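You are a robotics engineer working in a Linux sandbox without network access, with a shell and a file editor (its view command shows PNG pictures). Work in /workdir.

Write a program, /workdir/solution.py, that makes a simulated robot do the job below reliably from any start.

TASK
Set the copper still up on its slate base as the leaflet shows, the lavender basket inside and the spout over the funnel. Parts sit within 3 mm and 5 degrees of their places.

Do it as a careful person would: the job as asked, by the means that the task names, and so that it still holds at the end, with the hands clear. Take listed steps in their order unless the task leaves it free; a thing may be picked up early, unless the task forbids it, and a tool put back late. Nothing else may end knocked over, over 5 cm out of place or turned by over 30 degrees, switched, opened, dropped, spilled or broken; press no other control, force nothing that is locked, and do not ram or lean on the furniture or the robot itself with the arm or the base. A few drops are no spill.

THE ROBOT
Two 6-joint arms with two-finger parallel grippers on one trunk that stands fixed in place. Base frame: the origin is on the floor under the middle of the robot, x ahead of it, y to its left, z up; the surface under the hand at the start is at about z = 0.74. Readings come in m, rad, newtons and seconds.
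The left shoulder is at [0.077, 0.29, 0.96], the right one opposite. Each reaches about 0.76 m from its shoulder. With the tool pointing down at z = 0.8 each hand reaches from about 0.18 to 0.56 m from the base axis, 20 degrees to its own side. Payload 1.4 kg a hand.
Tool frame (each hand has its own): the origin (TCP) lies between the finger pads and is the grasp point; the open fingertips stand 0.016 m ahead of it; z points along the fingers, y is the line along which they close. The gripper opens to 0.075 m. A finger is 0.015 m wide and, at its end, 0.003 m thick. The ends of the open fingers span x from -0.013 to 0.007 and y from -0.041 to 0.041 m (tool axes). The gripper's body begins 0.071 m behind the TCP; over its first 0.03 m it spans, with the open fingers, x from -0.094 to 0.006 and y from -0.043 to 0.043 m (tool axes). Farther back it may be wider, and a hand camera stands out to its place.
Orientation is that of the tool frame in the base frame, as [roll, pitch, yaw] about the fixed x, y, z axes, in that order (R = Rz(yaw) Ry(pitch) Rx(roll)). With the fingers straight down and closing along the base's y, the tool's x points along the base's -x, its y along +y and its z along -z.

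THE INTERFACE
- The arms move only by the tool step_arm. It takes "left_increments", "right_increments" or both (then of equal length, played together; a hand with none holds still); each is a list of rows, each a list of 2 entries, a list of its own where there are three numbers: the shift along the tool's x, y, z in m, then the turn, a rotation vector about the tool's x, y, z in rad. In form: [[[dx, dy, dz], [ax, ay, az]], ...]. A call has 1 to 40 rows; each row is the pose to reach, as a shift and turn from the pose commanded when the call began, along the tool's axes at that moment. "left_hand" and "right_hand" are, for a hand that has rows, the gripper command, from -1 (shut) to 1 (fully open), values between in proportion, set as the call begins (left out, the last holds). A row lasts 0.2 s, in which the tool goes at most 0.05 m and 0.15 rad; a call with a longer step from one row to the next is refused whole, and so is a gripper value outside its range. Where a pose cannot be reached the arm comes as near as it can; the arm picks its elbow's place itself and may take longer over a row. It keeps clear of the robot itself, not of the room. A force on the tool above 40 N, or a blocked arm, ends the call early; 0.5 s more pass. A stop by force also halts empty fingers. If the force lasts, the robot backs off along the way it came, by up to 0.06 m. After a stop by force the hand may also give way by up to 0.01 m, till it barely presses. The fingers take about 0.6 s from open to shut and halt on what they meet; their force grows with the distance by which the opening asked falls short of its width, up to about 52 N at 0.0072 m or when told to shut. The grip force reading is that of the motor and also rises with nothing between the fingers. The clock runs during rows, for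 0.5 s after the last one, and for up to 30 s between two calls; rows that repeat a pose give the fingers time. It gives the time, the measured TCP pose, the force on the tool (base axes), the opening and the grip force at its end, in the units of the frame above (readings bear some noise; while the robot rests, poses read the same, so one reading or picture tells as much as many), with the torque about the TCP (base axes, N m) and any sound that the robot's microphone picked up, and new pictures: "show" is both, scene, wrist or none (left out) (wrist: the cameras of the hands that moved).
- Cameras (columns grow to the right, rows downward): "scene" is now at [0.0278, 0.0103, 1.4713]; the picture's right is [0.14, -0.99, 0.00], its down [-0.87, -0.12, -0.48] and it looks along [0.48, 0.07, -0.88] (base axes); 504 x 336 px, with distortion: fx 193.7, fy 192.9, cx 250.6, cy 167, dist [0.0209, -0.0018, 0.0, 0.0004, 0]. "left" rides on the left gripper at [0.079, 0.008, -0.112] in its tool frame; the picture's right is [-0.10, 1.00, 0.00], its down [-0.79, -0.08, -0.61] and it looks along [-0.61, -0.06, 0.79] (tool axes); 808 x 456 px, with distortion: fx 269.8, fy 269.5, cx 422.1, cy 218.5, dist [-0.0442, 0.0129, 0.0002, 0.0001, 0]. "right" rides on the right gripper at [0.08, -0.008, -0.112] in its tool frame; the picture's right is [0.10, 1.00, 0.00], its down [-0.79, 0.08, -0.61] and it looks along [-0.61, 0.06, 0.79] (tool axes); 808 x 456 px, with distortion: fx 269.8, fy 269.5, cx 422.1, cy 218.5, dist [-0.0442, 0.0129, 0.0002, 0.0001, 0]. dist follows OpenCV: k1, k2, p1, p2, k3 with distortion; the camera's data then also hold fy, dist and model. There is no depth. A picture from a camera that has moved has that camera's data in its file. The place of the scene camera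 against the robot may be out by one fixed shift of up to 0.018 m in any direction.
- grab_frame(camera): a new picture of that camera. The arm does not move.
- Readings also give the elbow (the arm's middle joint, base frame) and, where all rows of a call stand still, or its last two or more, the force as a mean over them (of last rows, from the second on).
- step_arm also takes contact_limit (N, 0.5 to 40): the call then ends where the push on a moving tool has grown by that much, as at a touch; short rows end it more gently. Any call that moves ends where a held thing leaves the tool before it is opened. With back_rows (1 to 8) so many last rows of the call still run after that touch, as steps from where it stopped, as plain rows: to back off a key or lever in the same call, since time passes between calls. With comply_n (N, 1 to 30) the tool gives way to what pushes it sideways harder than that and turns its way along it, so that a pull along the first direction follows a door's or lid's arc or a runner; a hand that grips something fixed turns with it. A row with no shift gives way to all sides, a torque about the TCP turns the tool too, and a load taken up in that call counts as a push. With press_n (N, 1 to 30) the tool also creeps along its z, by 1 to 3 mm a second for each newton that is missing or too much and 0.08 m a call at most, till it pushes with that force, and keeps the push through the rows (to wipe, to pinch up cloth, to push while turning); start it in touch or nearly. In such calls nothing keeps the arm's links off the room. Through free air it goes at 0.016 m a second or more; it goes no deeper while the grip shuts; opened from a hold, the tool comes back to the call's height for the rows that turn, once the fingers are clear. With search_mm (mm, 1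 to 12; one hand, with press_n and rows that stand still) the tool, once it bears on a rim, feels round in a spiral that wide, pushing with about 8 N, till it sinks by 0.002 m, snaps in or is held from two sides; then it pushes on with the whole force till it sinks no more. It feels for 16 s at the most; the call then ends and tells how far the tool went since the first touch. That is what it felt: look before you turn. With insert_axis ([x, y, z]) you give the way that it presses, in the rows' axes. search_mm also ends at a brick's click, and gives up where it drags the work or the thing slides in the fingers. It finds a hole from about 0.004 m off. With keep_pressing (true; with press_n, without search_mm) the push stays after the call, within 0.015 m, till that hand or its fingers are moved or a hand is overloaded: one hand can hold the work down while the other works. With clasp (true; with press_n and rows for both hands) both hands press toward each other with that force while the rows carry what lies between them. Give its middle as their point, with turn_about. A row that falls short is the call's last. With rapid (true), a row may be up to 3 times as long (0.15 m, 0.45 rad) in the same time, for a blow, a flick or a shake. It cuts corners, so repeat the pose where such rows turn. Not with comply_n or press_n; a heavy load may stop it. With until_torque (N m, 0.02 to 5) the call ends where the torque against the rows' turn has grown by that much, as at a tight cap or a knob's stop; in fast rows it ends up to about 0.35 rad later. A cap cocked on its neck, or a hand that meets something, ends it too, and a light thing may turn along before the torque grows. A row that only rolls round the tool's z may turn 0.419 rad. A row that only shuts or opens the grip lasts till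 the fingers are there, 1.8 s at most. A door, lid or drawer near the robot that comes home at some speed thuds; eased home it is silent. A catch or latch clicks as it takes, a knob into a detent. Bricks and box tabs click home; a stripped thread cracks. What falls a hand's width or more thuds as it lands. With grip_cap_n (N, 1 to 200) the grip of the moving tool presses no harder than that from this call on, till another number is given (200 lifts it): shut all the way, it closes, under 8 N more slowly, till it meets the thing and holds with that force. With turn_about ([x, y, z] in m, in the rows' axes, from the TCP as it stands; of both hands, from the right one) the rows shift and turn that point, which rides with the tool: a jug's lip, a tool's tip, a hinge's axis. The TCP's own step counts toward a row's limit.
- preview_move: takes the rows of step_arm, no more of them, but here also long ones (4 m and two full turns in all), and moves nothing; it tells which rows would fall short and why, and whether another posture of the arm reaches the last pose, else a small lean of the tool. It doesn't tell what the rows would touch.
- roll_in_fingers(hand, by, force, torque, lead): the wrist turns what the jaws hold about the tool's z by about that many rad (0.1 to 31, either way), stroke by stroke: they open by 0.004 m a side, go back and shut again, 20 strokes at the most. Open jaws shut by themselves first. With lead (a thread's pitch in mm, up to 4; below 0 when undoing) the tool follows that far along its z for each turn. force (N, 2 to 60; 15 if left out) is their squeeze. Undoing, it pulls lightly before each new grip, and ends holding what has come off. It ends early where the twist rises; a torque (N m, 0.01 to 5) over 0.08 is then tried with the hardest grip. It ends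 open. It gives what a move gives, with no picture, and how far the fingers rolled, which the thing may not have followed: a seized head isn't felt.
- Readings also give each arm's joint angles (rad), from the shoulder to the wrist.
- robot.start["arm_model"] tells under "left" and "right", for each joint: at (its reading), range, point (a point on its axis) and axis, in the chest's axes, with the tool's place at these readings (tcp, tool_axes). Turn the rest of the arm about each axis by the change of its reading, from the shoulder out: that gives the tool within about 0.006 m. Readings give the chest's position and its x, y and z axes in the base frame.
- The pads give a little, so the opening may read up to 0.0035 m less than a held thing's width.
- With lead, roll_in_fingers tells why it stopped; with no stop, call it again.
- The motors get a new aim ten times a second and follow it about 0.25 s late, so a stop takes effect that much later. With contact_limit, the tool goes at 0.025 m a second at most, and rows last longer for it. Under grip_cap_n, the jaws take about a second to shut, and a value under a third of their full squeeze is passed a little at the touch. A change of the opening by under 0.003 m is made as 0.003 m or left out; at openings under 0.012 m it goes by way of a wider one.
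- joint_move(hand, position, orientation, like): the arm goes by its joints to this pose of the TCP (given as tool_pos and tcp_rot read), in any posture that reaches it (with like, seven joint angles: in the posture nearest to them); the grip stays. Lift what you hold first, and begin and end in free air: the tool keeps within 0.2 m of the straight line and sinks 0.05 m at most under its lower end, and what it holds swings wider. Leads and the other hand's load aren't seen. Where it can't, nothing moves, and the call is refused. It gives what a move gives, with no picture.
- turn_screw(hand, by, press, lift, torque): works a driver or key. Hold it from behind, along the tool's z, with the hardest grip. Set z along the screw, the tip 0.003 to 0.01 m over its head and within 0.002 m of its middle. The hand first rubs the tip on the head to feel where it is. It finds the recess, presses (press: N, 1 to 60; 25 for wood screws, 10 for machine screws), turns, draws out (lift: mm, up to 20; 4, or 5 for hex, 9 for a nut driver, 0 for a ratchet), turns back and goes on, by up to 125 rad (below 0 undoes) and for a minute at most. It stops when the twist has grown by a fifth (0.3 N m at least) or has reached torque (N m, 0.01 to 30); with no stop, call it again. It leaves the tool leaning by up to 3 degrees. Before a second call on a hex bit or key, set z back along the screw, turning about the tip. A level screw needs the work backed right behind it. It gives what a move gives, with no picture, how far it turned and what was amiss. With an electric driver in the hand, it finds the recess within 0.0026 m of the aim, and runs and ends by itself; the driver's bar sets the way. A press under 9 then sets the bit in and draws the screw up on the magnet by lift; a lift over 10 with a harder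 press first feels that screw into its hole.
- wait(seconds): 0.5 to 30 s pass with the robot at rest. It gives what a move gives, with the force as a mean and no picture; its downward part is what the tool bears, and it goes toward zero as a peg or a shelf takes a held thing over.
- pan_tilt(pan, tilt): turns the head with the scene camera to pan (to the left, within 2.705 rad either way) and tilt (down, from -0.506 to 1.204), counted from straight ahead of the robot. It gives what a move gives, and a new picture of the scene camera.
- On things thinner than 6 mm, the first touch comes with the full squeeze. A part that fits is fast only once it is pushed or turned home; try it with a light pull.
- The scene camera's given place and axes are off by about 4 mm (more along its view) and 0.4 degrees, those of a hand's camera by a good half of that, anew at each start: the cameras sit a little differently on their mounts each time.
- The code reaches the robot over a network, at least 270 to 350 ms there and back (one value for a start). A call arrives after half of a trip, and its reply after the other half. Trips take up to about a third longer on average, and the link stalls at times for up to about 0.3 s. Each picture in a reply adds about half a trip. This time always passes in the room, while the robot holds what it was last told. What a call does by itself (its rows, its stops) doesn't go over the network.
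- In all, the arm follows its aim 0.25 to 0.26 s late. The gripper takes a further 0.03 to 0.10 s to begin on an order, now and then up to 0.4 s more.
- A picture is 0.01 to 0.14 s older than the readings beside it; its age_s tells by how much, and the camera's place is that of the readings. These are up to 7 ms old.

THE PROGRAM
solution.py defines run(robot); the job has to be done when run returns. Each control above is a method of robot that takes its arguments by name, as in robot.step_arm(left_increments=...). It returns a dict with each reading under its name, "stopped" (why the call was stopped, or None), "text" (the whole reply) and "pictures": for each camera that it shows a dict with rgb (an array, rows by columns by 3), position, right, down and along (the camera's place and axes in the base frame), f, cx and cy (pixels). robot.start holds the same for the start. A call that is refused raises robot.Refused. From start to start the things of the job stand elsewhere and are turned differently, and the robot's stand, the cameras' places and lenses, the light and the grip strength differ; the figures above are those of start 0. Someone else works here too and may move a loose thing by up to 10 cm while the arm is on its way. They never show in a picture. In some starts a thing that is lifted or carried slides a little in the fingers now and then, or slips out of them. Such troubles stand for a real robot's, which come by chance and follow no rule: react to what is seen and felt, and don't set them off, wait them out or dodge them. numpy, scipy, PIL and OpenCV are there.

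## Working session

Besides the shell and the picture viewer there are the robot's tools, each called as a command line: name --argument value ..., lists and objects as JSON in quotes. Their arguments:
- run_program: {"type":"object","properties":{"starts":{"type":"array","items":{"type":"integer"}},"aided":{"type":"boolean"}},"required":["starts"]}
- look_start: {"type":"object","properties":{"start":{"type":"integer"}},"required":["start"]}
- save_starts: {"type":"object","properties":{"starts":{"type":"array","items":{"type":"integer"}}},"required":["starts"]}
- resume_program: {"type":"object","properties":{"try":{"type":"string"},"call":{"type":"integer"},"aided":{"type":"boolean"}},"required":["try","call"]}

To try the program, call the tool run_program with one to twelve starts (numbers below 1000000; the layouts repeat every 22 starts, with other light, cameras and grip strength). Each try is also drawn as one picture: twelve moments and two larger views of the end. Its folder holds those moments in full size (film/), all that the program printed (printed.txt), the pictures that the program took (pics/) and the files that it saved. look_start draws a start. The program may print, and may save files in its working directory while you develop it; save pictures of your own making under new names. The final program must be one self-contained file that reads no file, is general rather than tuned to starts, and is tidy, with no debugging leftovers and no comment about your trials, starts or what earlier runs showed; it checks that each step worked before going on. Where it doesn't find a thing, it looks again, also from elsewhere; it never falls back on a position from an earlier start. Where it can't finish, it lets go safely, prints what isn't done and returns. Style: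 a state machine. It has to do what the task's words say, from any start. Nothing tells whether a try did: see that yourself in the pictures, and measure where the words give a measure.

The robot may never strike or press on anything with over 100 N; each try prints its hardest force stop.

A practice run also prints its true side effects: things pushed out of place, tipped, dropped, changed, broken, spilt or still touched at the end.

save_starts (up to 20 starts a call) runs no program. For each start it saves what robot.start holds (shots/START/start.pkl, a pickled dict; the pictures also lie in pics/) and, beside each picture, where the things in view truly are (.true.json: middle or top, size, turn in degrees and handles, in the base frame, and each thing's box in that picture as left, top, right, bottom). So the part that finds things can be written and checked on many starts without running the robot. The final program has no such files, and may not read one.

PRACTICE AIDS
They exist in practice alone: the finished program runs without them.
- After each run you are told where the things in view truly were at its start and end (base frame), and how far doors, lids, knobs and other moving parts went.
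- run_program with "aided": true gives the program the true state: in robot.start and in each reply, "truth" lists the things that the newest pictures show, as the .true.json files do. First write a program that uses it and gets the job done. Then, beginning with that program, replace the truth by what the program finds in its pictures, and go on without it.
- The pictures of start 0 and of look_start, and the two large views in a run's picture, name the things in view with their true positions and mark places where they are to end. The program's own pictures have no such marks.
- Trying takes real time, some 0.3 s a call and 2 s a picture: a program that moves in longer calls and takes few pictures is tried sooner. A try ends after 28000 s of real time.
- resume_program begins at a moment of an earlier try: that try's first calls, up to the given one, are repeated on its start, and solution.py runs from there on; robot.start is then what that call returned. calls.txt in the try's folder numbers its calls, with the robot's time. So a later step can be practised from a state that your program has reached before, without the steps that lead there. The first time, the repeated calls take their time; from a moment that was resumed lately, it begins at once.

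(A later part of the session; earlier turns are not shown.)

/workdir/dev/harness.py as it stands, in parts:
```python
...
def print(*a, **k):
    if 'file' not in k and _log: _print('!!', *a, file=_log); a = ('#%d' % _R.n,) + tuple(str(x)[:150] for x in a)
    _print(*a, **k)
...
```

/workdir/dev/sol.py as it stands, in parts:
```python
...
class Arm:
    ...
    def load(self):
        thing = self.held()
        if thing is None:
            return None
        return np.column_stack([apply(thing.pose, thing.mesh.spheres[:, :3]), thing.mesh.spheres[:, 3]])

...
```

```bash
cd /workdir; cat src/40_vision.py; cat dev/harness.py dev/tools.py
```

```text
# ---------------------------------------------------------------- pictures and the fit of outlines

BEARINGS = 8


def tool_pose(reply, hand):
    R = Rotation.from_euler("xyz", reply[hand + "_tcp_rot"]).as_matrix()
    return pose(R, reply[hand + "_tool_pos"])


def sample(image, uv, method=cv2.INTER_LINEAR):
    """The image's values at pixel places (..., 2)."""
    flat = np.asarray(uv, np.float32).reshape(-1, 2)
    padded = np.vstack([flat, np.zeros((-len(flat) % 1024 + 1024, 2), np.float32)]).reshape(-1, 1024, 2)
    values = cv2.remap(image, padded, None, method, borderMode=cv2.BORDER_REPLICATE)
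    return values.reshape((-1,) + image.shape[2:])[:len(flat)].reshape(uv.shape[:-1] + image.shape[2:])


class View:
    """One picture of a hand camera, with the arm's state when it was taken."""

    def __init__(self, calibration, picture, q, gap):
        self.calibration, self.hand, self.q, self.gap = calibration, calibration.hand, q, gap
        self.rgb = picture["rgb"]
        self.focal = np.array([picture["f"], picture.get("fy", picture["f"])])
        self.middle = np.array([picture["cx"], picture["cy"]])
        self.distortion = picture.get("dist", np.zeros(5))
        self.play = np.zeros(6)
        r, g, b = self.rgb.astype(np.float32).transpose(2, 0, 1)
        self.planes = np.dstack([(r + g + b) / 3, 1.2 * (r - g), 1.2 * (g - b)])
        self.update()
        self.clear = self.clear_of_gripper()
        self.distances = self.edge_distances()
        self.tones = self.tones_against_table()

    def update(self):
        self.frames = self.calibration.frames(self.q, self.play)
        self.tool = self.frames[-1]
        self.camera = self.tool @ self.calibration.mount()
        self.eye = self.camera[:3, 3]

    def project(self, points):
        """Pixel places of points of the room, and whether they fall into the picture."""
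        local = (points - self.eye) @ self.camera[:3, :3]
        xy = np.clip(local[..., :2] / np.maximum(local[..., 2:], 1e-3), -2.2, 2.2)
        k1, k2, p1, p2, k3 = self.distortion
        x, y = xy[..., 0], xy[..., 1]
        r2 = x * x + y * y
        radial = 1 + r2 * (k1 + r2 * (k2 + r2 * k3))
        u = (x * radial + 2 * p1 * x * y + p2 * (r2 + 2 * x * x)) * self.focal[0] + self.middle[0]
        v = (y * radial + p1 * (r2 + 2 * y * y) + 2 * p2 * x * y) * self.focal[1] + self.middle[1]
        rows, columns = self.rgb.shape[:2]
        inside = (local[..., 2] > 0.02) & (u > 3) & (u < columns - 4) & (v > 3) & (v < rows - 4)
        return np.stack([u, v], -1), inside

    def clear_of_gripper(self):
        """A mask of the pixels that the hand's own body and fingers leave free."""
        mask = np.ones(self.rgb.shape[:2], np.uint8)
        for mesh, M in [(PALM, np.eye(4))] + fingers_at(self.gap):
            for quad in self.project(apply(self.tool @ M, mesh.quads))[0]:
                cv2.fillConvexPoly(mask, quad.round().astype(np.int32), 0)
        return cv2.erode(mask, np.ones((7, 7), np.uint8))

    def tones_against_table(self):
        """Brightness, redness and blueness as logarithms, with the table top's own at zero."""
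        r, g, b = np.log(cv2.GaussianBlur(self.rgb, (0, 0), 0.6).astype(np.float32) + 8).transpose(2, 0, 1)
        tones = np.dstack([(r + g + b) / 3, r - g, b - g])
        spots = np.mgrid[0.18:0.62:0.008, -0.25:0.55:0.008, TABLE_Z:1].reshape(3, -1).T
        uv, seen = self.sees(spots)
        table = sample(tones, uv[seen]) if seen.sum() > 100 else tones[self.clear > 0][::50]
        low, high = np.percentile(table[:, 0], (45, 90))
        return tones - np.median(table[(table[:, 0] >= low) & (table[:, 0] <= high)], 0)

    def edge_distances(self):
        """One picture below the other for each bearing: quarter pixels to the nearest edge of that bearing."""
        smooth = cv2.GaussianBlur(self.planes, (0, 0), 0.8)
        du, dv = (cv2.Sobel(smooth, cv2.CV_32F, k, 1 - k) / 8 for k in (1, 0))
        uu, vv, uv = (du * du).sum(2), (dv * dv).sum(2), (du * dv).sum(2)
        bearing = np.arctan2(2 * uv, uu - vv) / 2
        strength = 1000 * np.sqrt(uu + vv) / (smooth[..., 0] + 30)
        edges = cv2.Canny(*((strength * f(bearing)).astype(np.int16) for f in (np.cos, np.sin)), 30, 55, L2gradient=True)
        edges = (edges > 0) & (self.clear > 0)
        steps = bearing / np.pi * BEARINGS
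        others = [~edges | (np.abs((steps - k + BEARINGS / 2) % BEARINGS - BEARINGS / 2) > 0.9) for k in range(BEARINGS)]
        distances = [cv2.distanceTransform(mask.astype(np.uint8), cv2.DIST_L2, 3) for mask in others]
        return np.minimum(4 * np.vstack(distances), 255).astype(np.uint8)

    def distance_to_edge(self, uv, normal):
        rows = self.rgb.shape[0]
        bearing = np.round(np.arctan2(normal[:, 1], normal[:, 0]) / np.pi * BEARINGS) % BEARINGS
        places = np.stack([uv[..., 0], np.clip(uv[..., 1], 0, rows - 1) + np.float32(rows * bearing)], -1)
        return sample(self.distances, places, cv2.INTER_NEAREST) / np.float32(4)

    def sees(self, points):
        uv, inside = self.project(points)
        return uv, inside & (sample(self.clear, uv, cv2.INTER_NEAREST) > 0)

    def edges_across(self, uv, normal, reach):
        """The strongest edges on short lines across an outline: their offsets (px) and contrasts."""
        steps = np.arange(-reach - 1, reach + 1.25, 0.5)
        tangent = normal[:, ::-1] * (1, -1)
        lines = uv[:, None] + steps[:, None] * normal[:, None]
        profile = sum(sample(self.planes, lines + k * tangent[:, None], cv2.INTER_CUBIC) for k in (-1, 0, 1)) / 3
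        slope = np.linalg.norm(profile[:, 3:] - profile[:, :-3], axis=2)
        a, b, c = slope[:, :-2], slope[:, 1:-1], slope[:, 2:]
        peak = (b > a) & (b >= c)
        offset = steps[1:-4] + 0.75 + peak * 0.25 * (a - c) / np.minimum(a - 2 * b + c, -1e-6)
        contrast = peak * b / ((profile[:, 4:-1, 0] + profile[:, 1:-4, 0]) / 2 + 30)
        best = np.argsort(-contrast, axis=1)[:, :4]
        return np.take_along_axis(offset, best, 1), np.take_along_axis(contrast, best, 1)


class Outline:
    """What a view should show of a mesh at a pose."""

    def __init__(self, view, mesh, M, others=(), spacing=3.0, masked=True):
        points, normal, rim, face = mesh.outline(apply(inverse(M), view.eye), spacing / view.focal[0])
        points, normal = apply(M, points), normal @ M[:3, :3].T
        self.whole = len(points)
        uv, seen = view.sees(points) if masked else view.project(points)
        for other, at in others:
            back = inverse(at)
            ahead = points[seen] + 2 * MM * unit(view.eye - points[seen])
            seen[seen] = other.cast(apply(back, view.eye), apply(back, ahead))[0] > 1
        self.points, self.uv, self.rim, self.stuff = points[seen], uv[seen], rim[seen], mesh.stuff[face[seen]]
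        normal, self.round = normal[seen], mesh.round[face[seen]]
        along = unit(np.cross(self.points - view.eye, normal))
        self.normal = unit(view.project(self.points + 1e-4 * along)[0] - self.uv)[:, ::-1] * (1, -1)
        gain = ((view.project(self.points + 1e-4 * normal)[0] - self.uv) * self.normal).sum(1) / 1e-4
        self.normal *= np.sign(gain)[:, None]
        pull = normal * np.abs(gain)[:, None]
        facet_moment = self.round * (np.cross(self.points - M[:3, 3], pull) @ M[:3, 2])
        self.wrench = np.hstack([pull, np.cross(self.points, pull) - np.outer(facet_moment, M[:3, 2])])

    def __len__(self):
        return len(self.uv)

    def only(self, chosen):
        for field in ("points", "uv", "rim", "round", "stuff", "normal", "wrench"):
            setattr(self, field, getattr(self, field)[chosen])
        return self

    def flow(self, view):
        """How the pixels move with each part of a twist."""
        ways = [np.broadcast_to(axis, self.points.shape) for axis in (X, Y, Z)]
        ways += [np.cross(axis, self.points) for axis in (X, Y, Z)]
        return np.stack([(view.project(self.points + 1e-4 * way)[0] - self.uv) / 1e-4 for way in ways], -1)

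    def match(self, view, reach):
        """For each point, the offset of the likeliest edge and a weight for it."""
        offset, contrast = view.edges_across(self.uv, self.normal, reach)
        merit = np.clip(contrast - 0.04, 0, 0.25) ** 1.5 * np.exp(-0.5 * (2.5 * offset / reach) ** 2)
        best = merit.argmax(1)[:, None]
        offset, merit = np.take_along_axis(offset, best, 1)[:, 0], np.take_along_axis(merit, best, 1)[:, 0]
        return offset, merit / (merit + 0.008) / (1 + (3 * offset / reach) ** 2) * np.where(self.rim, 1, 0.6)


def finger_outlines(view):
    fingers = [(mesh, view.tool @ M) for mesh, M in fingers_at(view.gap)]
    outlines = [Outline(view, *finger, [other], masked=False) for finger, other in zip(fingers, fingers[::-1])]
    return [o.only(o.rim & (apply(inverse(view.tool), o.points)[:, 2] > -44 * MM)) for o in outlines]


def twists_about(point, R=np.eye(3)):
    """Columns: shifts along, and turns about, the axes R set at a point."""
    return np.block([[R, np.cross(point, R.T).T], [np.zeros((3, 3)), R]])


class Thing:
    """A thing's pose is in the room's frame, or in the tool frame of the hand that holds it."""

    def __init__(self, name, mesh, slot):
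        self.name, self.mesh, self.slot = name, mesh, slice(slot, slot + 6)
        self.pose, self.holder = None, None

    def centre(self):
        return apply(self.pose, self.mesh.centre)


class World:
    """All that is estimated, with one covariance: both arms' calibrations and the things' poses."""

    EDGE_NOISE = 0.5
    FREE_POINTS = 30

    def __init__(self):
        size = len(Calibration.SPREAD)
        self.arms = {hand: Calibration(hand) for hand in HANDS}
        self.arm_slot = {hand: slice(k * size, (k + 1) * size) for k, hand in enumerate(HANDS)}
        self.things = {name: Thing(name, mesh, 2 * size + 6 * k) for k, (name, mesh) in enumerate(MESHES.items())}
        self.first_covariance = np.diag(np.r_[Calibration.SPREAD, Calibration.SPREAD, np.ones(6 * len(MESHES))] ** 2)
        seats = np.r_[16:22, size + 16:size + 22]
        self.first_covariance[np.ix_(seats, seats)] += np.tile(np.diag(Calibration.TRUNK_SPREAD ** 2), (2, 2))
        self.covariance = self.first_covariance.copy()
        self.tools = {}

    def put(self, name, M, spread, holder=None, about=(0, 0, 0)):
        """Sets a thing's pose afresh. The spread is of shifts, and of turns about a point of its mesh."""
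        thing = self.things[name]
        thing.pose, thing.holder = M.copy(), holder
        self.covariance[thing.slot, :] = self.covariance[:, thing.slot] = 0
        ways = twists_about(M[:3, :3] @ about) * spread
        self.covariance[thing.slot, thing.slot] = ways @ ways.T

    def age(self):
        """Lets all estimates grow a little less sure."""
        drift = [0.015 * Calibration.SPREAD] * 2 + [np.repeat([0.12 * MM, 0.04 * DEG], 3)] * len(self.things)
        self.covariance += np.diag(np.concatenate(drift) ** 2)

    def known(self):
        return [name for name, thing in self.things.items() if thing.pose is not None]

    def in_room(self, thing, view=None):
        if thing.holder is None:
            return thing.pose
        return (view.tool if view is not None and view.hand == thing.holder else self.tools[thing.holder]) @ thing.pose

    def outline(self, view, name, M=None, spacing=3.0):
        thing = self.things[name]
        others = [(t.mesh, self.in_room(t, view)) for t in self.things.values()
                  if t is not thing and t.pose is not None]
        return Outline(view, thing.mesh, self.in_room(thing, view) if M is None else M, others, spacing)

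    def snapshot(self):
        return ({hand: arm.values.copy() for hand, arm in self.arms.items()}, self.covariance.copy(),
                {name: (None if t.pose is None else t.pose.copy(), t.holder) for name, t in self.things.items()})

    def restore(self, snapshot, views=(), plays=None):
        values, covariance, poses = snapshot
        self.covariance = covariance.copy()
        for hand in HANDS:
            self.arms[hand].values = values[hand].copy()
        for name, (M, holder) in poses.items():
            self.things[name].pose, self.things[name].holder = None if M is None else M.copy(), holder
        for k, view in enumerate(views):
            view.play[:] = plays[k] if plays else 0
            view.update()

    def motions(self, view, play_slot, size):
        """How the tool and the camera of a view move with each unknown."""
        slot, twists = self.arm_slot[view.hand].start, joint_twists(view.frames)
        tool = np.zeros((6, size))
        tool[:, slot:slot + 6] = tool[:, play_slot] = twists
        tool[:, slot + 6:slot + 10] = (twists * view.calibration.torques(view.frames))[:, 1:5]
        tool[:, slot + 16:slot + 22] = twists_about(Calibration.CHEST)
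        camera = tool.copy()
        camera[:, slot + 10:slot + 16] = twists_about(view.eye, view.camera[:3, :3])
        return tool, camera

    def search(self, views, names):
        """A coarse step for all estimates: tries many within their spread and keeps the best on the edges."""
        count = len(self.covariance)
        root, seen = np.linalg.cholesky(self.covariance), []
        for view in views:
            view.update()
            tool, camera = self.motions(view, slice(count, count + 6), count + 6)
            for outline, motion in filter(None, (self.relative_motion(view, n, tool, camera, 3) for n in names)):
                if len(outline) >= 8:
                    seen.append((view, outline, motion[:, :count] @ root))
        if not seen:
            return np.zeros(count)
        total = sum(len(outline) for _, outline, _ in seen)
        seen = [(view, outline.only(slice(None, None, total // 400 + 1)), motion) for view, outline, motion in seen]
        flows = [outline.flow(view) @ motion for view, outline, motion in seen]
        stacked = np.concatenate(flows).reshape(-1, count)
        power, ways = np.linalg.eigh(stacked.T @ stacked / (len(stacked) / 2))
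        ways, pixels = ways[:, power > 0.3], np.sqrt(power[power > 0.3])
        if not len(pixels):
            return np.zeros(count)
        flows = [np.float32(flow @ ways).reshape(-1, len(pixels)).T for flow in flows]
        random = np.random.default_rng(0)
        tries = random.normal(0, 1.3, (int(np.clip(20 * np.prod(np.maximum(pixels / 2, 1)), 300, 4000)), len(pixels)))
        blur = max(2.0, pixels.max() / 3)
        while True:
            score = -0.004 * (tries ** 2).sum(1)
            for (view, outline, _), flow in zip(seen, flows):
                uv = np.float32(outline.uv) + (np.float32(tries) @ flow).reshape(len(tries), -1, 2)
                near = 1 / (1 + (view.distance_to_edge(uv, outline.normal) / blur) ** 2)
                score += near @ np.where(outline.rim, 1, 0.6) / (len(stacked) / 2)
            best = tries[np.argsort(-score)[:max(5, len(tries) // 40)]]
            if blur < 1.2:
< truncated lines 282-325 >
... against the camera with each unknown."""
        thing = self.things[name]
        if thing.pose is None or thing.holder not in (None, view.hand):
            return None
        M = self.in_room(thing, view)
        if not view.project(apply(M, thing.mesh.corners[::7]))[1].any():
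            return None
        if thing.holder is None:
            motion = -camera
            motion[:, thing.slot] = twists_about(M[:3, 3])
        else:
            motion = tool - camera
            motion[:, thing.slot] = twists_about(M[:3, 3], view.tool[:3, :3])
        return self.outline(view, name, M, max(2.5, reach)), motion

    def advance(self, step, views):
        for hand in HANDS:
            self.arms[hand].values += step[self.arm_slot[hand]]
        for thing in self.things.values():
            if thing.pose is not None:
                thing.pose = pose(turn(step[thing.slot][3:]) @ thing.pose[:3, :3], thing.pose[:3, 3] + step[thing.slot][:3])
        for view, change in zip(views, step[len(self.covariance):].reshape(-1, 6)):
            view.play += change
            view.update()

    def support(self, views, name, M=None):
        """The share of a thing's visible rim that lies on an edge, and how many rim points are visible."""
        good = total = 0
        for view in views:
            outline = self.outline(view, name, M)
            if len(outline):
                offset, contrast = view.edges_across(outline.uv, outline.normal, 2)
                good += (((np.abs(offset) < 1.0) & (contrast > 0.07)).any(1) & outline.rim).sum()
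                total += outline.rim.sum()
        return good / max(total, 1), total




# ======== dev hooks (not in the final program)
import os, pickle, time, json, sys, traceback
np.set_printoptions(precision=1, suppress=True, linewidth=200)
_NAMES = {'slate still base':'base','spirit burner':'burner','wide iron stand':'wide stand','copper boiler':'boiler','lavender basket':'basket','onion dome':'dome','small glass flask':'flask','enamel funnel':'funnel','tall iron stand':'tall stand','cooling pot':'pot','swan neck pipe':'pipe','thermometer':'thermometer','drilled oak block':'block'}
_CFG = json.load(open('/workdir/tmp/cfg.json'))
class _Robot:
    def __init__(s, r): s.r, s.start, s.Refused, s.n, s.truth, s.last = r, r.start, r.Refused, 0, {}, r.start
    def __getattr__(s, k):
        def call(**kw):
            s.n += 1; rep = getattr(s.r, k)(**kw); s.last = rep
            for t in rep.get('truth', []):
                if t['name'] in _NAMES: s.truth[_NAMES[t['name']]] = dict(t, call=s.n)
            return rep
        return call
_S = ['']; _log = None; _R = None; _calls = []; _obs = [0]
def log(*a):
    print(*a, file=_log); _log.flush()
_send = Arm.send
def _send2(self, poses, picture=False, gap=None):
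    q0, c0 = self.q.copy(), solve_joints(self.hand, self.command)[0]
    try: _send(self, poses, picture, gap)
    finally:
        r = _R.last; h = self.hand; t = self.held()
        _calls.append(dict(n=_R.n, h=h, q0=q0, c0=c0, cmd=solve_joints(h, poses)[0], q=self.q.copy(), held=t and t.name, com=apply(t.pose, t.mesh.mass_centre) if t else (0, 0, 0), free=getattr(self, 'free', None), state=_S[0], gap=self.gap, force=r[h + '_force'], by=[f.name for f in traceback.extract_stack()[-5:-1]]))
        log('   #%d %s rows %d lag(mrad) %s F %s gap %.1f' % (_R.n, h[0], len(poses), ((solve_joints(h, self.command)[0] - self.q) * 1e3).round().astype(int), np.round(r[h + '_force']).astype(int), self.gap * 1e3))
Arm.send = _send2
_follow = Arm.follow
def _follow2(self, *a, **k):
    self.free = k.get('free', True)
    try: _follow(self, *a, **k)
    finally: self.free = None
Arm.follow = _follow2
_line = Arm.line
def _line2(self, goal, *a, **k):
    _line(self, goal, *a, **k); t = self.held()
    log('      miss', self.miss(goal, FINGERTIP if t is None else t.pose[:3, 3]) * 1e3, '%.1fdeg' % (np.linalg.norm(turn_vector(goal[:3, :3] @ self.tool[:3, :3].T)) / DEG))
Arm.line = _line2
_observe = Job.observe
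def _observe2(self, arm):
    before, tools, pic, gap = self.world.snapshot(), dict(self.world.tools), arm.picture, arm.gap
    c0 = {n: self.things[n].centre() for n in self.world.known()}; t0 = time.time()
    v = _observe(self, arm)
    ok, jpg = cv2.imencode('.png', pic['rgb'])
    pickle.dump(dict(hand=arm.hand, q=arm.q, gap=gap, pic=dict(pic, rgb=jpg), before=before, after=self.world.snapshot(), play=v.play, tools=tools, truth={k: t for k, t in _R.truth.items() if t['call'] == _R.n}, name=self.name), open('obs%04d.pkl' % _R.n, 'wb'))
    s = []
    for n in self.world.known():
        sh, c = self.world.support([v], n); d = np.linalg.norm(self.things[n].centre() - c0[n]) * 1e3
        if c >= 15 and (n == self.name or sh < .6 or d > 1): s.append('%s %.2f/%d d%.1f' % (n[:5], sh, c, d))
    log('   OBS #%d' % _R.n, '|'.join(s), 'play', v.play / DEG * 10, 'missing', list(self.missing), '%.1fs' % (time.time() - t0))
    return v
Job.observe = _observe2
def _state(job):
    d = {k: v for k, v in job.__dict__.items() if k not in ('world', 'things', 'room', 'planner', 'arms', 'move')}
    return dict(job=d, move=job.move and tuple(job.move), world=job.world.snapshot(), play={h: a.calibration.play for h, a in job.arms.items()}, cmd={h: a.command for h, a in job.arms.items()}, edges=(job.room.near_edge, job.room.right_edge), n=_R.n)
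_set_clutter = Room.set_clutter
def _sc(self, H):
    np.save('clutter.npy', H); _set_clutter(self, H)
Room.set_clutter = _sc
_enter = Job.enter
def _enter2(self, state):
    nm = _S[0] = state.__name__
    if nm not in ('survey', 'take_stock'): pickle.dump(dict(_state(self), state=nm), open('state%04d_%s.pkl' % (_R.n, nm), 'wb'))
    if nm == 'plan' and self.name == _CFG.get('stop'): return None
    m = self.move
    log('%s %s #%d t=%.0f real %.0f' % (nm.upper(), self.name, _R.n, _R.last['time_s'], time.time() - _T0), '' if nm != 'approach' else '%s %s cost %.1f lean %.0f/%.0f' % (m.hand, m.onto, m.cost, angle_between((self.part.pose @ m.grasp['tool'])[:3, 2], -Z) / DEG, angle_between((m.goal @ m.grasp['tool'])[:3, 2], -Z) / DEG))
    if nm == 'check' and self.part.pose is not None and m.onto == 'seat':
        off = inverse(self.place(self.name)) @ self.part.pose; c = self.part.mesh.centre * (self.name == 'pipe', 0, 1)
        log('   SITS', (apply(off, c) - c) * 1e3, 'tilt %.1f yaw %.1f' % (angle_between(off[:3, 2], Z) / DEG, heading(off[:3, 0]) / DEG))
    return _enter(self, state)
Job.enter = _enter2
_print = print
def print(*a, **k):
    if 'file' not in k and _log: _print('!!', *a, file=_log); a = ('#%d' % _R.n,) + tuple(str(x)[:150] for x in a)
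    _print(*a, **k)
def run(robot):
    global _log, _R, _T0
    _log = open('log.txt', 'w'); _R = _Robot(robot); _T0 = time.time(); job = Job(_R); state = job.survey
    if _CFG.get('resume'):
        s = pickle.load(open(_CFG['resume'], 'rb')); job.__dict__.update(s['job']); job.move = s['move'] and Move(*s['move']); job.world.restore(s['world'])
        job.room.near_edge, job.room.right_edge = s['edges']; job.room.set_clutter(np.load(os.path.dirname(_CFG['resume']) + '/clutter.npy')); _R.n = s['n']
        for h, a in job.arms.items(): a.command = s['cmd'][h]; a.calibration.play = s['play'][h]; a.refresh()
        state = getattr(job, s['state'])
    try:
        while state is not None: state = job.enter(state)
        if 'truth' in _R.start:
            _R.pan_tilt(pan=0.0, tilt=1.0); T = _R.truth; b = T['base']; Mb = inverse(pose(rot_z(b['yaw'] * DEG), (*b['centre'][:2], .74))); s = []; bad = []
            for k in SEATS:
                if k not in T: continue
                c = MESHES[k].centre.copy(); c[2] = {'flask': .028, 'boiler': .038, 'dome': .041, 'basket': .029}.get(k, c[2]); per = 90 if 'stand' in k else 360
                yaw = 0 if k in ROUND else (T[k]['yaw'] - b['yaw'] + per / 2) % per - per / 2
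                e = (apply(Mb, np.array(T[k]['centre'])) - SEATS[k].pose[:3, 3] - rot_z(yaw * DEG) @ c) * 1e3
                s.append('%s(%.0f,%.0f,%.0f|%.0f,%d)' % (k[:4], *e, yaw, T[k]['tilt']))
                if np.linalg.norm(e) > 2.6 or abs(yaw) > 3 or T[k]['tilt'] > 3: bad.append(s[-1])
            log('TRUE', *s); _print('TRUE over 2.6mm/3deg:', *bad)
    finally:
        pickle.dump(_calls, open('calls.pkl', 'wb')); pickle.dump(dict(_state(job), state='end'), open('end.pkl', 'wb')); log('END real %.0f' % (time.time() - _T0))
import sys; sys.path.insert(0,'/workdir/dev')
from sol import *
import pickle, json, time, glob, os
np.set_printoptions(precision=2,suppress=True,linewidth=190)
def virt(view,tgt,half=0.06,n=400):
    z=np.array(tgt)-view.eye; d=np.linalg.norm(z); z/=d; x=unit(np.cross(z,Z)); y=np.cross(z,x)
    f=n/2/half*d; R=np.c_[x,y,z]
    u,w=np.meshgrid(np.arange(n)-n/2+.5,np.arange(n)-n/2+.5)
    uv=view.project(view.eye+np.stack([u/f,w/f,np.ones_like(u)],-1)@R.T)[0].astype(np.float32)
    im=cv2.remap(view.rgb,uv,None,cv2.INTER_CUBIC)
    def proj(P):
        Q=(P-view.eye)@R; return Q[:,:2]/Q[:,2:]*f+n/2-.5
    return im,proj
def crop(view,items,tgt,half=.06,n=400,gam=.75,dots=True,spacing=2.):
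    im,proj=virt(view,tgt,half,n); im=np.ascontiguousarray(((im/255.)**gam*255).astype(np.uint8))
    for k,(mesh,M) in enumerate(items if dots else []):
        o=Outline(view,mesh,M,[b for j,b in enumerate(items) if j!=k],spacing,masked=False)
        for (a,b),s in zip(proj(o.points),o.rim):
            if abs(a)<5000 and abs(b)<5000: cv2.circle(im,(int(a*16),int(b*16)),13,(0,255,0) if s else (0,160,255),-1,cv2.LINE_AA,4)
    return im
def overlay(view,world,k=1,gam=.8):
    im=cv2.resize(((view.rgb/255.)**gam*255).astype(np.uint8),None,fx=k,fy=k,interpolation=cv2.INTER_CUBIC)
    os_=[world.outline(view,n) for n,t in world.things.items() if t.pose is not None and (t.holder is None or t.holder==view.hand or t.holder in world.tools)]+finger_outlines(view)
    for o in os_:
        for (a,b),s in zip((o.uv+.5)*k-.5,o.rim): cv2.circle(im,(int(a*16),int(b*16)),11,(0,255,0) if s else (0,160,255),-1,cv2.LINE_AA,4)
    return im
def sheet(ims,cols,path='/workdir/tmp/a.png'):
    ims=list(ims); h=max(i.shape[0] for i in ims); w=max(i.shape[1] for i in ims)
    ims=[np.pad(i,((0,h-i.shape[0]),(0,w-i.shape[1]),(0,0))) for i in ims]; ims+=[np.zeros_like(ims[0])]*(-len(ims)%cols)
    cv2.imwrite(path,np.vstack([np.hstack(ims[i:i+cols]) for i in range(0,len(ims),cols)])[...,::-1])
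def up(x,y,yaw=0,z=.74): return pose(rot_z(yaw*DEG),(x,y,z))
def cal(w,sd=False):
    for h,a in w.arms.items():
        v=a.values; s=np.sqrt(np.diag(w.covariance)[w.arm_slot[h]]); k=np.r_[[1/DEG]*10,[1000]*3,[1/DEG]*3,[1000]*3,[1/DEG]*3]
        print(h[0],*[(v*k)[a:b] for a,b in((0,6),(6,10),(10,13),(13,16),(16,19),(19,22))])
        if sd: print('   sd',s*k)
NAMES={'slate still base':'base','spirit burner':'burner','wide iron stand':'wide stand','copper boiler':'boiler','lavender basket':'basket','onion dome':'dome','small glass flask':'flask','enamel funnel':'funnel','tall iron stand':'tall stand','cooling pot':'pot','swan neck pipe':'pipe','thermometer':'thermometer','drilled oak block':'block','leaflet':'leaflet','label feeder':'feeder'}
SETS={int(p.split('start')[1].split('/')[0]):p for p in glob.glob('/workdir/runs/00[78]_start*/survey.pkl')}
def truth(n):
    T={}
    for f in glob.glob(f'/workdir/shots/{n if n<40 else n%22}/pics/*.true.json'):
        d=json.load(open(f))
        for t in (d if isinstance(d,list) else d.get('things',d.get('truth'))):
            if t['name'] in NAMES: T.setdefault(NAMES[t['name']],t)
    return T
def true_pose(name,t):
    c=np.array(t['centre']); yaw=t['yaw']
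    if 'stand' in name: yaw+=45
    if name=='pot': c=c-0.017*rot_z(yaw*DEG)[:,0]
    return up(c[0],c[1],yaw)
def survey(n,w):
    S=pickle.load(open(SETS[n],'rb'))
    return [View(w.arms[s['h']],s['r']['pictures'][s['h']],solve_joints(s['h'],tool_pose(s['r'],s['h']))[0],s['r'][s['h']+'_finger_gap']) for s in S]
def fitted(n,path='/workdir/tmp/fits.pkl'):
    w=World(); V=survey(n,w); snap,play=pickle.load(open(path,'rb'))[n]; w.restore(snap)
    for v,p in zip(V,play): v.play[:]=p; v.update()
    return w,V
def bestviews(V,p,k=3):
    p=np.array(p,float); ok=[v for v in V if v.sees(p+np.array([[0,0,0],[.03,0,0],[-.03,0,0],[0,.03,0],[0,-.03,0]]))[1].all()]
    return sorted(ok,key=lambda v:np.linalg.norm(v.eye-p))[:k]

def found(n):
    w=World(); V=survey(n,w); snap,plays=pickle.load(open(f'/workdir/tmp/found{n}.pkl','rb')); w.restore(snap,V,plays); return w,V
def alltruth(n):
    T=truth(n)
    if n in SETS:
        for s in pickle.load(open(SETS[n],'rb')):
            for t in s['r'].get('truth',[]):
                if t['name'] in NAMES: T.setdefault(NAMES[t['name']],t)
    return T

def camera_pose(picture):
    u, _, v = np.linalg.svd(np.column_stack([picture["right"], picture["down"], picture["along"]]))
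    return pose(u @ v, picture["position"])
def obs(run,n,when='after'):
    """world and view of a logged observation"""
    run=glob.glob(f'/workdir/runs/{run}*')[0]
    o=pickle.load(open(f'{run}/obs{n:04d}.pkl','rb')); w=World(); w.restore(o[when]); w.tools=dict(o['tools']); h=o['hand']
    pic=dict(o['pic'],rgb=cv2.imdecode(o['pic']['rgb'],1))
    v=View(w.arms[h],pic,o['q'] if 'q' in o else solve_joints(h,camera_pose(pic)@inverse(MOUNT[h]))[0],o['gap'])
    if when=='after': v.play[:]=o['play']; v.update()
    w.tools[h]=v.tool; v.o=o
    return w,v
def items(w,v): return [(t.mesh,w.in_room(t,v)) for t in w.things.values() if t.pose is not None]
def rel_truth(T,B=None):
    """true poses (about mesh.centre) in the base's frame: name -> (centre, yaw, tilt)"""
    b=B or T['base']; M=up(*b['centre'][:2],b['yaw'])
    return {k:(apply(inverse(M),np.array(t['centre']))*1e3,(t['yaw']-b['yaw']+180)%360-180,t['tilt']) for k,t in T.items()}
def history(run,names,lo=0,hi=9999,flip=None):
    run=glob.glob(f'/workdir/runs/{run}*')[0]; B=None
    for f in sorted(glob.glob(run+'/obs*.pkl')):
        n=int(f[-8:-4]); o=pickle.load(open(f,'rb')); B=o['truth'].get('base',B)
        if not lo<=n<=hi or B is None: continue
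        T=rel_truth(o['truth'],B); w=World(); w.restore(o['after']); P=o['after'][2]; h=o['hand']
        w.tools=dict(o['tools']); t=P[o['name']] if o['name'] in P else (None,None)
        w.arms[h].payload=((6,MASS[o['name']],apply(t[0],MESHES[o['name']].mass_centre)),) if t[1]==h else ()
        w.tools[h]=w.arms[h].frames(o['q'],o['play'])[-1]; s=''
        for k in names or [o['name']]:
            if k in T and P[k][0] is not None:
                M=inverse(P['base'][0])@w.in_room(w.things[k]); c=apply(M,MESHES[k].centre)*1e3
                yaw=heading(M[:3,0])/DEG-(45 if 'stand' in k else 0); per=90 if 'stand' in k else 360
                s+=' | %s%s true %s yaw %.0f tilt %d err %s'%(k[:5],'*' if P[k][1] else '',T[k][0].round(1),T[k][1],T[k][2],(c-T[k][0]).round(1))+('' if k in ROUND else ' %.1f'%((yaw-T[k][1]+per/2)%per-per/2))
        if s: print(n,h[0],s)
```

```bash
cd /workdir; ls runs; cat lg mk py; ls runs/012_start2 | head -20; ./lg 012_start2 116 135; grep -n "right" runs/012_start2/calls.txt | head -60
```

```text
002_start1
004_start3
005_start3
006_start3
007_start13
007_start4
008_start0
008_start11
008_start15
008_start17
008_start19
008_start2
008_start21
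008_start31
008_start6
008_start8
009_start9
010_start9
011_start9
012_start0
012_start1
012_start2
012_start3
#!/bin/bash
# ./lg RUN [from to] : condensed log
f=$(ls -d /workdir/runs/$1*/ | head -1)log.txt
if [ -z "$2" ]; then grep -v "rows\|miss \[" $f | grep -v "^PLAN\|^GRASP\|^LIFT\|^CARRY\|^LOWER\|^RELEASE\|^CHECK" | sed 's/ play.*missing//; s/ \[\] / /; s/ real [0-9]*//; s/ [0-9.]*s$//' | awk '/^APPROACH/{printf "\n"} {gsub(/^ +/,""); gsub(/OBS /,""); printf "%s; ",$0}'; echo
else awk -v a=$2 -v b=$3 '{if(match($0,/#[0-9]+/)) n=substr($0,RSTART+1,RLENGTH-1)+0} n>=a&&n<=b' $f | cut -c1-170; fi
#!/bin/bash
# ./mk ['{"stop":..,"resume":..}']  -> solution.py with dev hooks
cd /workdir; python build.py; cat dev/sol.py dev/harness.py > solution.py; echo "${1:-{\}}" > tmp/cfg.json; python -m py_compile solution.py; cat tmp/cfg.json
#!/bin/bash
export PYTHONPATH=/workdir/dev:$PYTHONPATH
export OMP_NUM_THREADS=1 OPENBLAS_NUM_THREADS=1
cd /workdir; exec python "$@"
calls.pkl
calls.txt
clutter.npy
end.pkl
film
film.png
log.txt
obs0021.pkl
obs0022.pkl
obs0026.pkl
obs0037.pkl
obs0038.pkl
obs0039.pkl
obs0043.pkl
obs0049.pkl
obs0050.pkl
obs0051.pkl
obs0055.pkl
obs0061.pkl
obs0062.pkl
   #116 l rows 2 lag(mrad) [-1  5 -2  4 -4 -6] F [0 0 0] gap 38.4
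      miss [-0.2 -0.1 -0.8] 0.2deg
   #117 l rows 2 lag(mrad) [-1  3  3 -3 -1 -3] F [0 0 0] gap 38.4
      miss [-0.   0.3  0.2] 0.2deg
   #118 l rows 5 lag(mrad) [ 1  7  5 -7  1  3] F [ 0 -1  2] gap 38.4
      miss [-0.1 -0.2  1.5] 0.2deg
RELEASE funnel #118 t=341 real 427 
   #119 l rows 1 lag(mrad) [ 0  1  0 -1  0  0] F [0 0 0] gap 38.4
   #120 l rows 1 lag(mrad) [ 0  1  0  0  0 -2] F [0 0 0] gap 58.2
   #121 l rows 11 lag(mrad) [-3 -4 -6  4 -4 -4] F [1 0 0] gap 58.2
      miss [-0.4  0.1 -0.1] 0.1deg
   OBS #121 funne 0.99/69 d0.5 play [ 0.5 -0.   0.   0.6  0.8 -0. ] missing [] 0.7s
CHECK funnel #121 t=347 real 437 
   SITS [-0.2 -0.7  0.3] tilt 0.3 yaw -149.8
PLAN tall stand #121 t=347 real 437 
APPROACH tall stand #121 t=347 real 437 right seat cost 1.6 lean 20/20
   #122 l rows 12 lag(mrad) [-2  6 -8  5  5  2] F [-1 -1 -2] gap 58.2
   #123 r rows 7 lag(mrad) [  0 -14 -32  49   3  -6] F [ 0 -1  0] gap 21.8
   OBS #123 tall  0.93/379 d0.1 play [-0.5  0.   0.3  0.2 -0.2  0.1] missing [] 0.9s
   #124 r rows 6 lag(mrad) [ -3 -22 -24  56  -1  -9] F [1 2 0] gap 21.8
      miss [ 3.   2.  -9.2] 0.6deg
   OBS #124 funne 0.58/26 d0.3|tall  0.94/463 d0.1 play [ 0.5 -0.1  0.5  0.6 -1.  -0.4] missing [] 0.8s
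GRASP tall stand #124 t=357 real 447 
   #125 r rows 6 lag(mrad) [ -6 -29 -20  53  -6  -8] F [1 0 0] gap 21.8
      miss [ 3.5  1.1 -7.7] 0.7deg
   #126 r rows 2 lag(mrad) [ -3 -34 -21  55  -2  -5] F [-3 -1  0] gap 21.8
      miss [ 5.5  1.8 -2.9] 1.2deg
   #127 r rows 2 lag(mrad) [ -3 -35 -21  55   1  -1] F [ 0  0 -1] gap 21.8
      miss [ 5.6  1.9 -2.8] 1.2deg
!! tall stand: the fingers met something
RECOVER tall stand #127 t=363 real 450 
   #128 r rows 1 lag(mrad) [ -1 -29 -15  51  -1   0] F [-1  0  1] gap 21.8
   #129 r rows 1 lag(mrad) [ -1 -28 -16  51  -1   0] F [ 0 -1  1] gap 21.8
   #130 r rows 6 lag(mrad) [ -1 -35 -25  62   1   0] F [ 0 -1  0] gap 21.8
      miss [  1.3   0.9 -12.8] 0.3deg
   OBS #130 tall  0.92/493 d0.1 play [-0.6  0.1  0.6  0.3 -0.6 -0.4] missing [] 0.8s
PLAN tall stand #130 t=367 real 453 
APPROACH tall stand #130 t=367 real 454 right seat cost 1.7 lean 20/20
   #131 r rows 7 lag(mrad) [  2 -14 -46  63   2  -2] F [ 0 -1 -1] gap 21.8
   OBS #131 tall  0.93/375 d0.1 play [-0.6 -0.1  0.   0.1 -0.3  0.2] missing [] 0.9s
   #132 r rows 7 lag(mrad) [ -4 -22 -24  55  -3  -5] F [1 0 0] gap 21.8
      miss [  2.2   1.6 -10.2] 0.4deg
   OBS #132 tall  0.92/464 d0.1 play [-0.3 -0.2  0.4  0.3 -0.5  0.1] missing [] 0.9s
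GRASP tall stand #132 t=374 real 462 
   #133 r rows 6 lag(mrad) [ -6 -27 -18  54  -6  -6] F [0 0 1] gap 21.8
      miss [ 4.6  2.1 -6.7] 0.9deg
   #134 r rows 2 lag(mrad) [ -6 -38 -24  61  -7  -5] F [ 0  0 -1] gap 21.8
      miss [ 4.9  1.6 -4.9] 1.1deg
   #135 r rows 2 lag(mrad) [ -8 -36 -22  55  -8  -6] F [ 0  0 -1] gap 21.8
      miss [ 5.2  2.1 -3.4] 1.1deg
!! tall stand: the fingers met something
RECOVER tall stand #135 t=380 real 466 
```

```bash
cd /workdir; head -30 runs/012_start2/calls.txt | cut -c1-200; grep -n " r rows" runs/012_start2/log.txt | head -40; cat > tmp/t.py <<'E'
from tools import *
C=pickle.load(open('/workdir/runs/012_start2/calls.pkl','rb'))
last=None
for c in C:
    if c['h']=='right' and c['n']<126:
        print(c['n'], 'q0-lastq', None if last is None else ((c['q0']-last['q'])*1e3).round(), 'c0-q0',((c['c0']-c['q0'])*1e3).round(), 'end lag',((c['cmd'][-1]-c['q'])*1e3).round(), c['by'], len(c['cmd']))
        last=c
E
./py tmp/t.py | tail -22
```

```text
1 2.2 s step_arm
2 4.6 s step_arm
3 6.9 s step_arm
4 9.8 s step_arm
5 12.8 s step_arm
6 15.7 s step_arm
7 20.5 s step_arm
8 25.5 s step_arm
9 30.2 s step_arm
10 35.8 s step_arm
11 38.8 s step_arm
12 40.5 s step_arm
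13 42.7 s step_arm
14 45.4 s step_arm
15 48.0 s step_arm
16 50.8 s step_arm
17 56.9 s step_arm
18 60.7 s step_arm
19 65.1 s step_arm
20 68.3 s step_arm
21 104.1 s step_arm
22 107.1 s step_arm
23 109.6 s step_arm
24 111.4 s step_arm
25 113.3 s step_arm
26 117.3 s step_arm
27 119.6 s step_arm
28 120.8 s step_arm
29 122.2 s step_arm
30 123.5 s step_arm
3:   #2 r rows 8 lag(mrad) [ 0 -6  7 -2 -4  0] F [1 0 1] gap 74.9
13:   #12 r rows 4 lag(mrad) [ 2 -2  8 -9 -2  4] F [-2  0  0] gap 74.9
14:   #13 r rows 5 lag(mrad) [ 3  2  0 -2 -5  5] F [1 0 1] gap 74.9
15:   #14 r rows 7 lag(mrad) [ 4  4 -5  1  0  5] F [ 0 -1  0] gap 74.9
16:   #15 r rows 7 lag(mrad) [ 0 -7 -1  5  6  6] F [0 1 0] gap 74.9
17:   #16 r rows 8 lag(mrad) [ 0 10  9 -7  5 -3] F [3 2 2] gap 74.9
18:   #17 r rows 24 lag(mrad) [-1  0  2 -3 -1 -1] F [0 1 0] gap 74.9
19:   #18 r rows 13 lag(mrad) [-1  6 -5  2  3  3] F [-1  0  0] gap 74.9
20:   #19 r rows 16 lag(mrad) [ -2   8  -4 -10  -1   4] F [-2  0  0] gap 74.9
21:   #20 r rows 10 lag(mrad) [ 3 -3  2  3  2  6] F [1 1 2] gap 74.9
219:   #97 r rows 15 lag(mrad) [ 2  9 -2  1 -1  3] F [-2 -1  0] gap 62.1
221:   #98 r rows 6 lag(mrad) [ 3  3 -3  0 -3  1] F [ 1 -1  1] gap 62.1
225:   #99 r rows 5 lag(mrad) [ 4  9 -5  3  0  4] F [0 0 1] gap 62.1
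227:   #100 r rows 1 lag(mrad) [  2  12 -11   7  -2   1] F [1 0 2] gap 42.9
229:   #101 r rows 5 lag(mrad) [  0  -3 -11   8  -1   0] F [10  0 -2] gap 42.9
232:   #102 r rows 24 lag(mrad) [ 1  7 -9  1 -3  3] F [-6 -7  0] gap 42.9
235:   #103 r rows 2 lag(mrad) [  1  12 -14   6  -4  -4] F [0 0 1] gap 42.9
237:   #104 r rows 2 lag(mrad) [ 0  6 -9  0 -5 -2] F [-2 -2  0] gap 42.9
239:   #105 r rows 4 lag(mrad) [  0   8   3 -10  -6   0] F [-1  0  2] gap 42.9
242:   #106 r rows 1 lag(mrad) [ 1  3 -4  3  0  0] F [2 1 0] gap 42.9
243:   #107 r rows 1 lag(mrad) [  1   5 -12   9   0   0] F [1 1 0] gap 61.8
244:   #108 r rows 10 lag(mrad) [ -3  -1 -19  13   0  -3] F [0 0 1] gap 61.8
251:   #109 r rows 17 lag(mrad) [ -9  16 -68  60   0 -11] F [-1  1 -2] gap 61.8
285:   #123 r rows 7 lag(mrad) [  0 -14 -32  49   3  -6] F [ 0 -1  0] gap 21.8
287:   #124 r rows 6 lag(mrad) [ -3 -22 -24  56  -1  -9] F [1 2 0] gap 21.8
291:   #125 r rows 6 lag(mrad) [ -6 -29 -20  53  -6  -8] F [1 0 0] gap 21.8
293:   #126 r rows 2 lag(mrad) [ -3 -34 -21  55  -2  -5] F [-3 -1  0] gap 21.8
295:   #127 r rows 2 lag(mrad) [ -3 -35 -21  55   1  -1] F [ 0  0 -1] gap 21.8
299:   #128 r rows 1 lag(mrad) [ -1 -29 -15  51  -1   0] F [-1  0  1] gap 21.8
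300:   #129 r rows 1 lag(mrad) [ -1 -28 -16  51  -1   0] F [ 0 -1  1] gap 21.8
301:   #130 r rows 6 lag(mrad) [ -1 -35 -25  62   1   0] F [ 0 -1  0] gap 21.8
306:   #131 r rows 7 lag(mrad) [  2 -14 -46  63   2  -2] F [ 0 -1 -1] gap 21.8
308:   #132 r rows 7 lag(mrad) [ -4 -22 -24  55  -3  -5] F [1 0 0] gap 21.8
312:   #133 r rows 6 lag(mrad) [ -6 -27 -18  54  -6  -6] F [0 0 1] gap 21.8
314:   #134 r rows 2 lag(mrad) [ -6 -38 -24  61  -7  -5] F [ 0  0 -1] gap 21.8
316:   #135 r rows 2 lag(mrad) [ -8 -36 -22  55  -8  -6] F [ 0  0 -1] gap 21.8
320:   #136 r rows 1 lag(mrad) [  0 -28 -16  54  -1  -1] F [-1  0  3] gap 21.8
321:   #137 r rows 1 lag(mrad) [ -1 -28 -16  53  -1  -1] F [1 0 1] gap 21.8
322:   #138 r rows 6 lag(mrad) [  2 -35 -26  62   2  -5] F [ 1  0 -1] gap 21.8
327:   #139 r rows 7 lag(mrad) [ -4 -20 -43  63  -8  -6] F [0 0 0] gap 21.8
15 q0-lastq [0. 0. 0. 0. 0. 0.] c0-q0 [ 4.  4. -5.  1.  0.  5.] end lag [ 0. -7. -1.  5.  6.  6.] ['enter', 'survey', 'swing', 'play'] 7
16 q0-lastq [0. 0. 0. 0. 0. 0.] c0-q0 [ 0. -7. -1.  5.  6.  6.] end lag [ 0. 10.  9. -7.  5. -3.] ['enter', 'survey', 'swing', 'play'] 8
17 q0-lastq [0. 0. 0. 0. 0. 0.] c0-q0 [ 0. 10.  9. -7.  5. -3.] end lag [-1. -0.  2. -3. -1. -1.] ['enter', 'survey', 'swing', 'play'] 24
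18 q0-lastq [0. 0. 0. 0. 0. 0.] c0-q0 [-1. -0.  2. -3. -1. -1.] end lag [-1.  6. -5.  2.  3.  3.] ['enter', 'survey', 'swing', 'play'] 13
19 q0-lastq [0. 0. 0. 0. 0. 0.] c0-q0 [-1.  6. -5.  2.  3.  3.] end lag [ -2.   8.  -4. -10.  -1.   4.] ['enter', 'survey', 'swing', 'play'] 16
20 q0-lastq [0. 0. 0. 0. 0. 0.] c0-q0 [ -2.   8.  -4. -10.  -1.   4.] end lag [ 3. -3.  2.  3.  2.  6.] ['enter', 'survey', 'swing', 'play'] 10
97 q0-lastq [0. 0. 0. 0. 0. 0.] c0-q0 [ 3. -3.  2.  3.  2.  6.] end lag [ 2.  9. -2.  1. -1.  3.] ['travel', '_follow2', 'follow', 'play'] 15
98 q0-lastq [0. 0. 0. 0. 0. 0.] c0-q0 [ 2.  9. -2.  1. -1.  3.] end lag [ 3.  3. -3. -0. -3.  1.] ['line', '_follow2', 'follow', 'play'] 6
99 q0-lastq [0. 0. 0. 0. 0. 0.] c0-q0 [ 3.  3. -3. -0. -3.  1.] end lag [ 4.  9. -5.  3.  0.  4.] ['line', '_follow2', 'follow', 'play'] 5
100 q0-lastq [0. 0. 0. 0. 0. 0.] c0-q0 [ 4.  9. -5.  3.  0.  4.] end lag [  2.  12. -11.   7.  -2.   1.] ['_enter2', 'enter', 'grasp', 'grip'] 1
101 q0-lastq [0. 0. 0. 0. 0. 0.] c0-q0 [  2.  12. -11.   7.  -2.   1.] end lag [  0.  -3. -11.   8.  -1.  -0.] ['line', '_follow2', 'follow', 'play'] 5
102 q0-lastq [0. 0. 0. 0. 0. 0.] c0-q0 [  0.  -3. -11.   8.  -1.  -0.] end lag [ 1.  7. -9.  1. -3.  3.] ['travel', '_follow2', 'follow', 'play'] 24
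103 q0-lastq [0. 0. 0. 0. 0. 0.] c0-q0 [ 1.  7. -9.  1. -3.  3.] end lag [  1.  12. -14.   6.  -4.  -4.] ['line', '_follow2', 'follow', 'play'] 2
104 q0-lastq [0. 0. 0. 0. 0. 0.] c0-q0 [  1.  12. -14.   6.  -4.  -4.] end lag [ 0.  6. -9. -0. -5. -2.] ['line', '_follow2', 'follow', 'play'] 2
105 q0-lastq [0. 0. 0. 0. 0. 0.] c0-q0 [ 0.  6. -9. -0. -5. -2.] end lag [ -0.   8.   3. -10.  -6.   0.] ['line', '_follow2', 'follow', 'play'] 4
106 q0-lastq [0. 0. 0. 0. 0. 0.] c0-q0 [ -0.   8.   3. -10.  -6.   0.] end lag [ 1.  3. -4.  3. -0.  0.] ['enter', 'release', 'relax', 'play'] 1
107 q0-lastq [0. 0. 0. 0. 0. 0.] c0-q0 [ 1.  3. -4.  3. -0.  0.] end lag [  1.   5. -12.   9.  -0.   0.] ['_enter2', 'enter', 'release', 'grip'] 1
108 q0-lastq [0. 0. 0. 0. 0. 0.] c0-q0 [  1.   5. -12.   9.  -0.   0.] end lag [ -3.  -1. -19.  13.  -0.  -3.] ['line', '_follow2', 'follow', 'play'] 10
109 q0-lastq [0. 0. 0. 0. 0. 0.] c0-q0 [ -3.  -1. -19.  13.  -0.  -3.] end lag [ -9.  16. -68.  60.  -0. -11.] ['travel', '_follow2', 'follow', 'play'] 17
123 q0-lastq [0. 0. 0. 0. 0. 0.] c0-q0 [ -9.  16. -68.  60.  -0. -11.] end lag [  0. -14. -32.  49.   3.  -6.] ['travel', '_follow2', 'follow', 'play'] 7
124 q0-lastq [0. 0. 0. 0. 0. 0.] c0-q0 [  0. -14. -32.  49.   3.  -6.] end lag [ -3. -22. -24.  56.  -1.  -9.] ['line', '_follow2', 'follow', 'play'] 6
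125 q0-lastq [0. 0. 0. 0. 0. 0.] c0-q0 [ -3. -22. -24.  56.  -1.  -9.] end lag [ -6. -29. -20.  53.  -6.  -8.] ['line', '_follow2', 'follow', 'play'] 6
```

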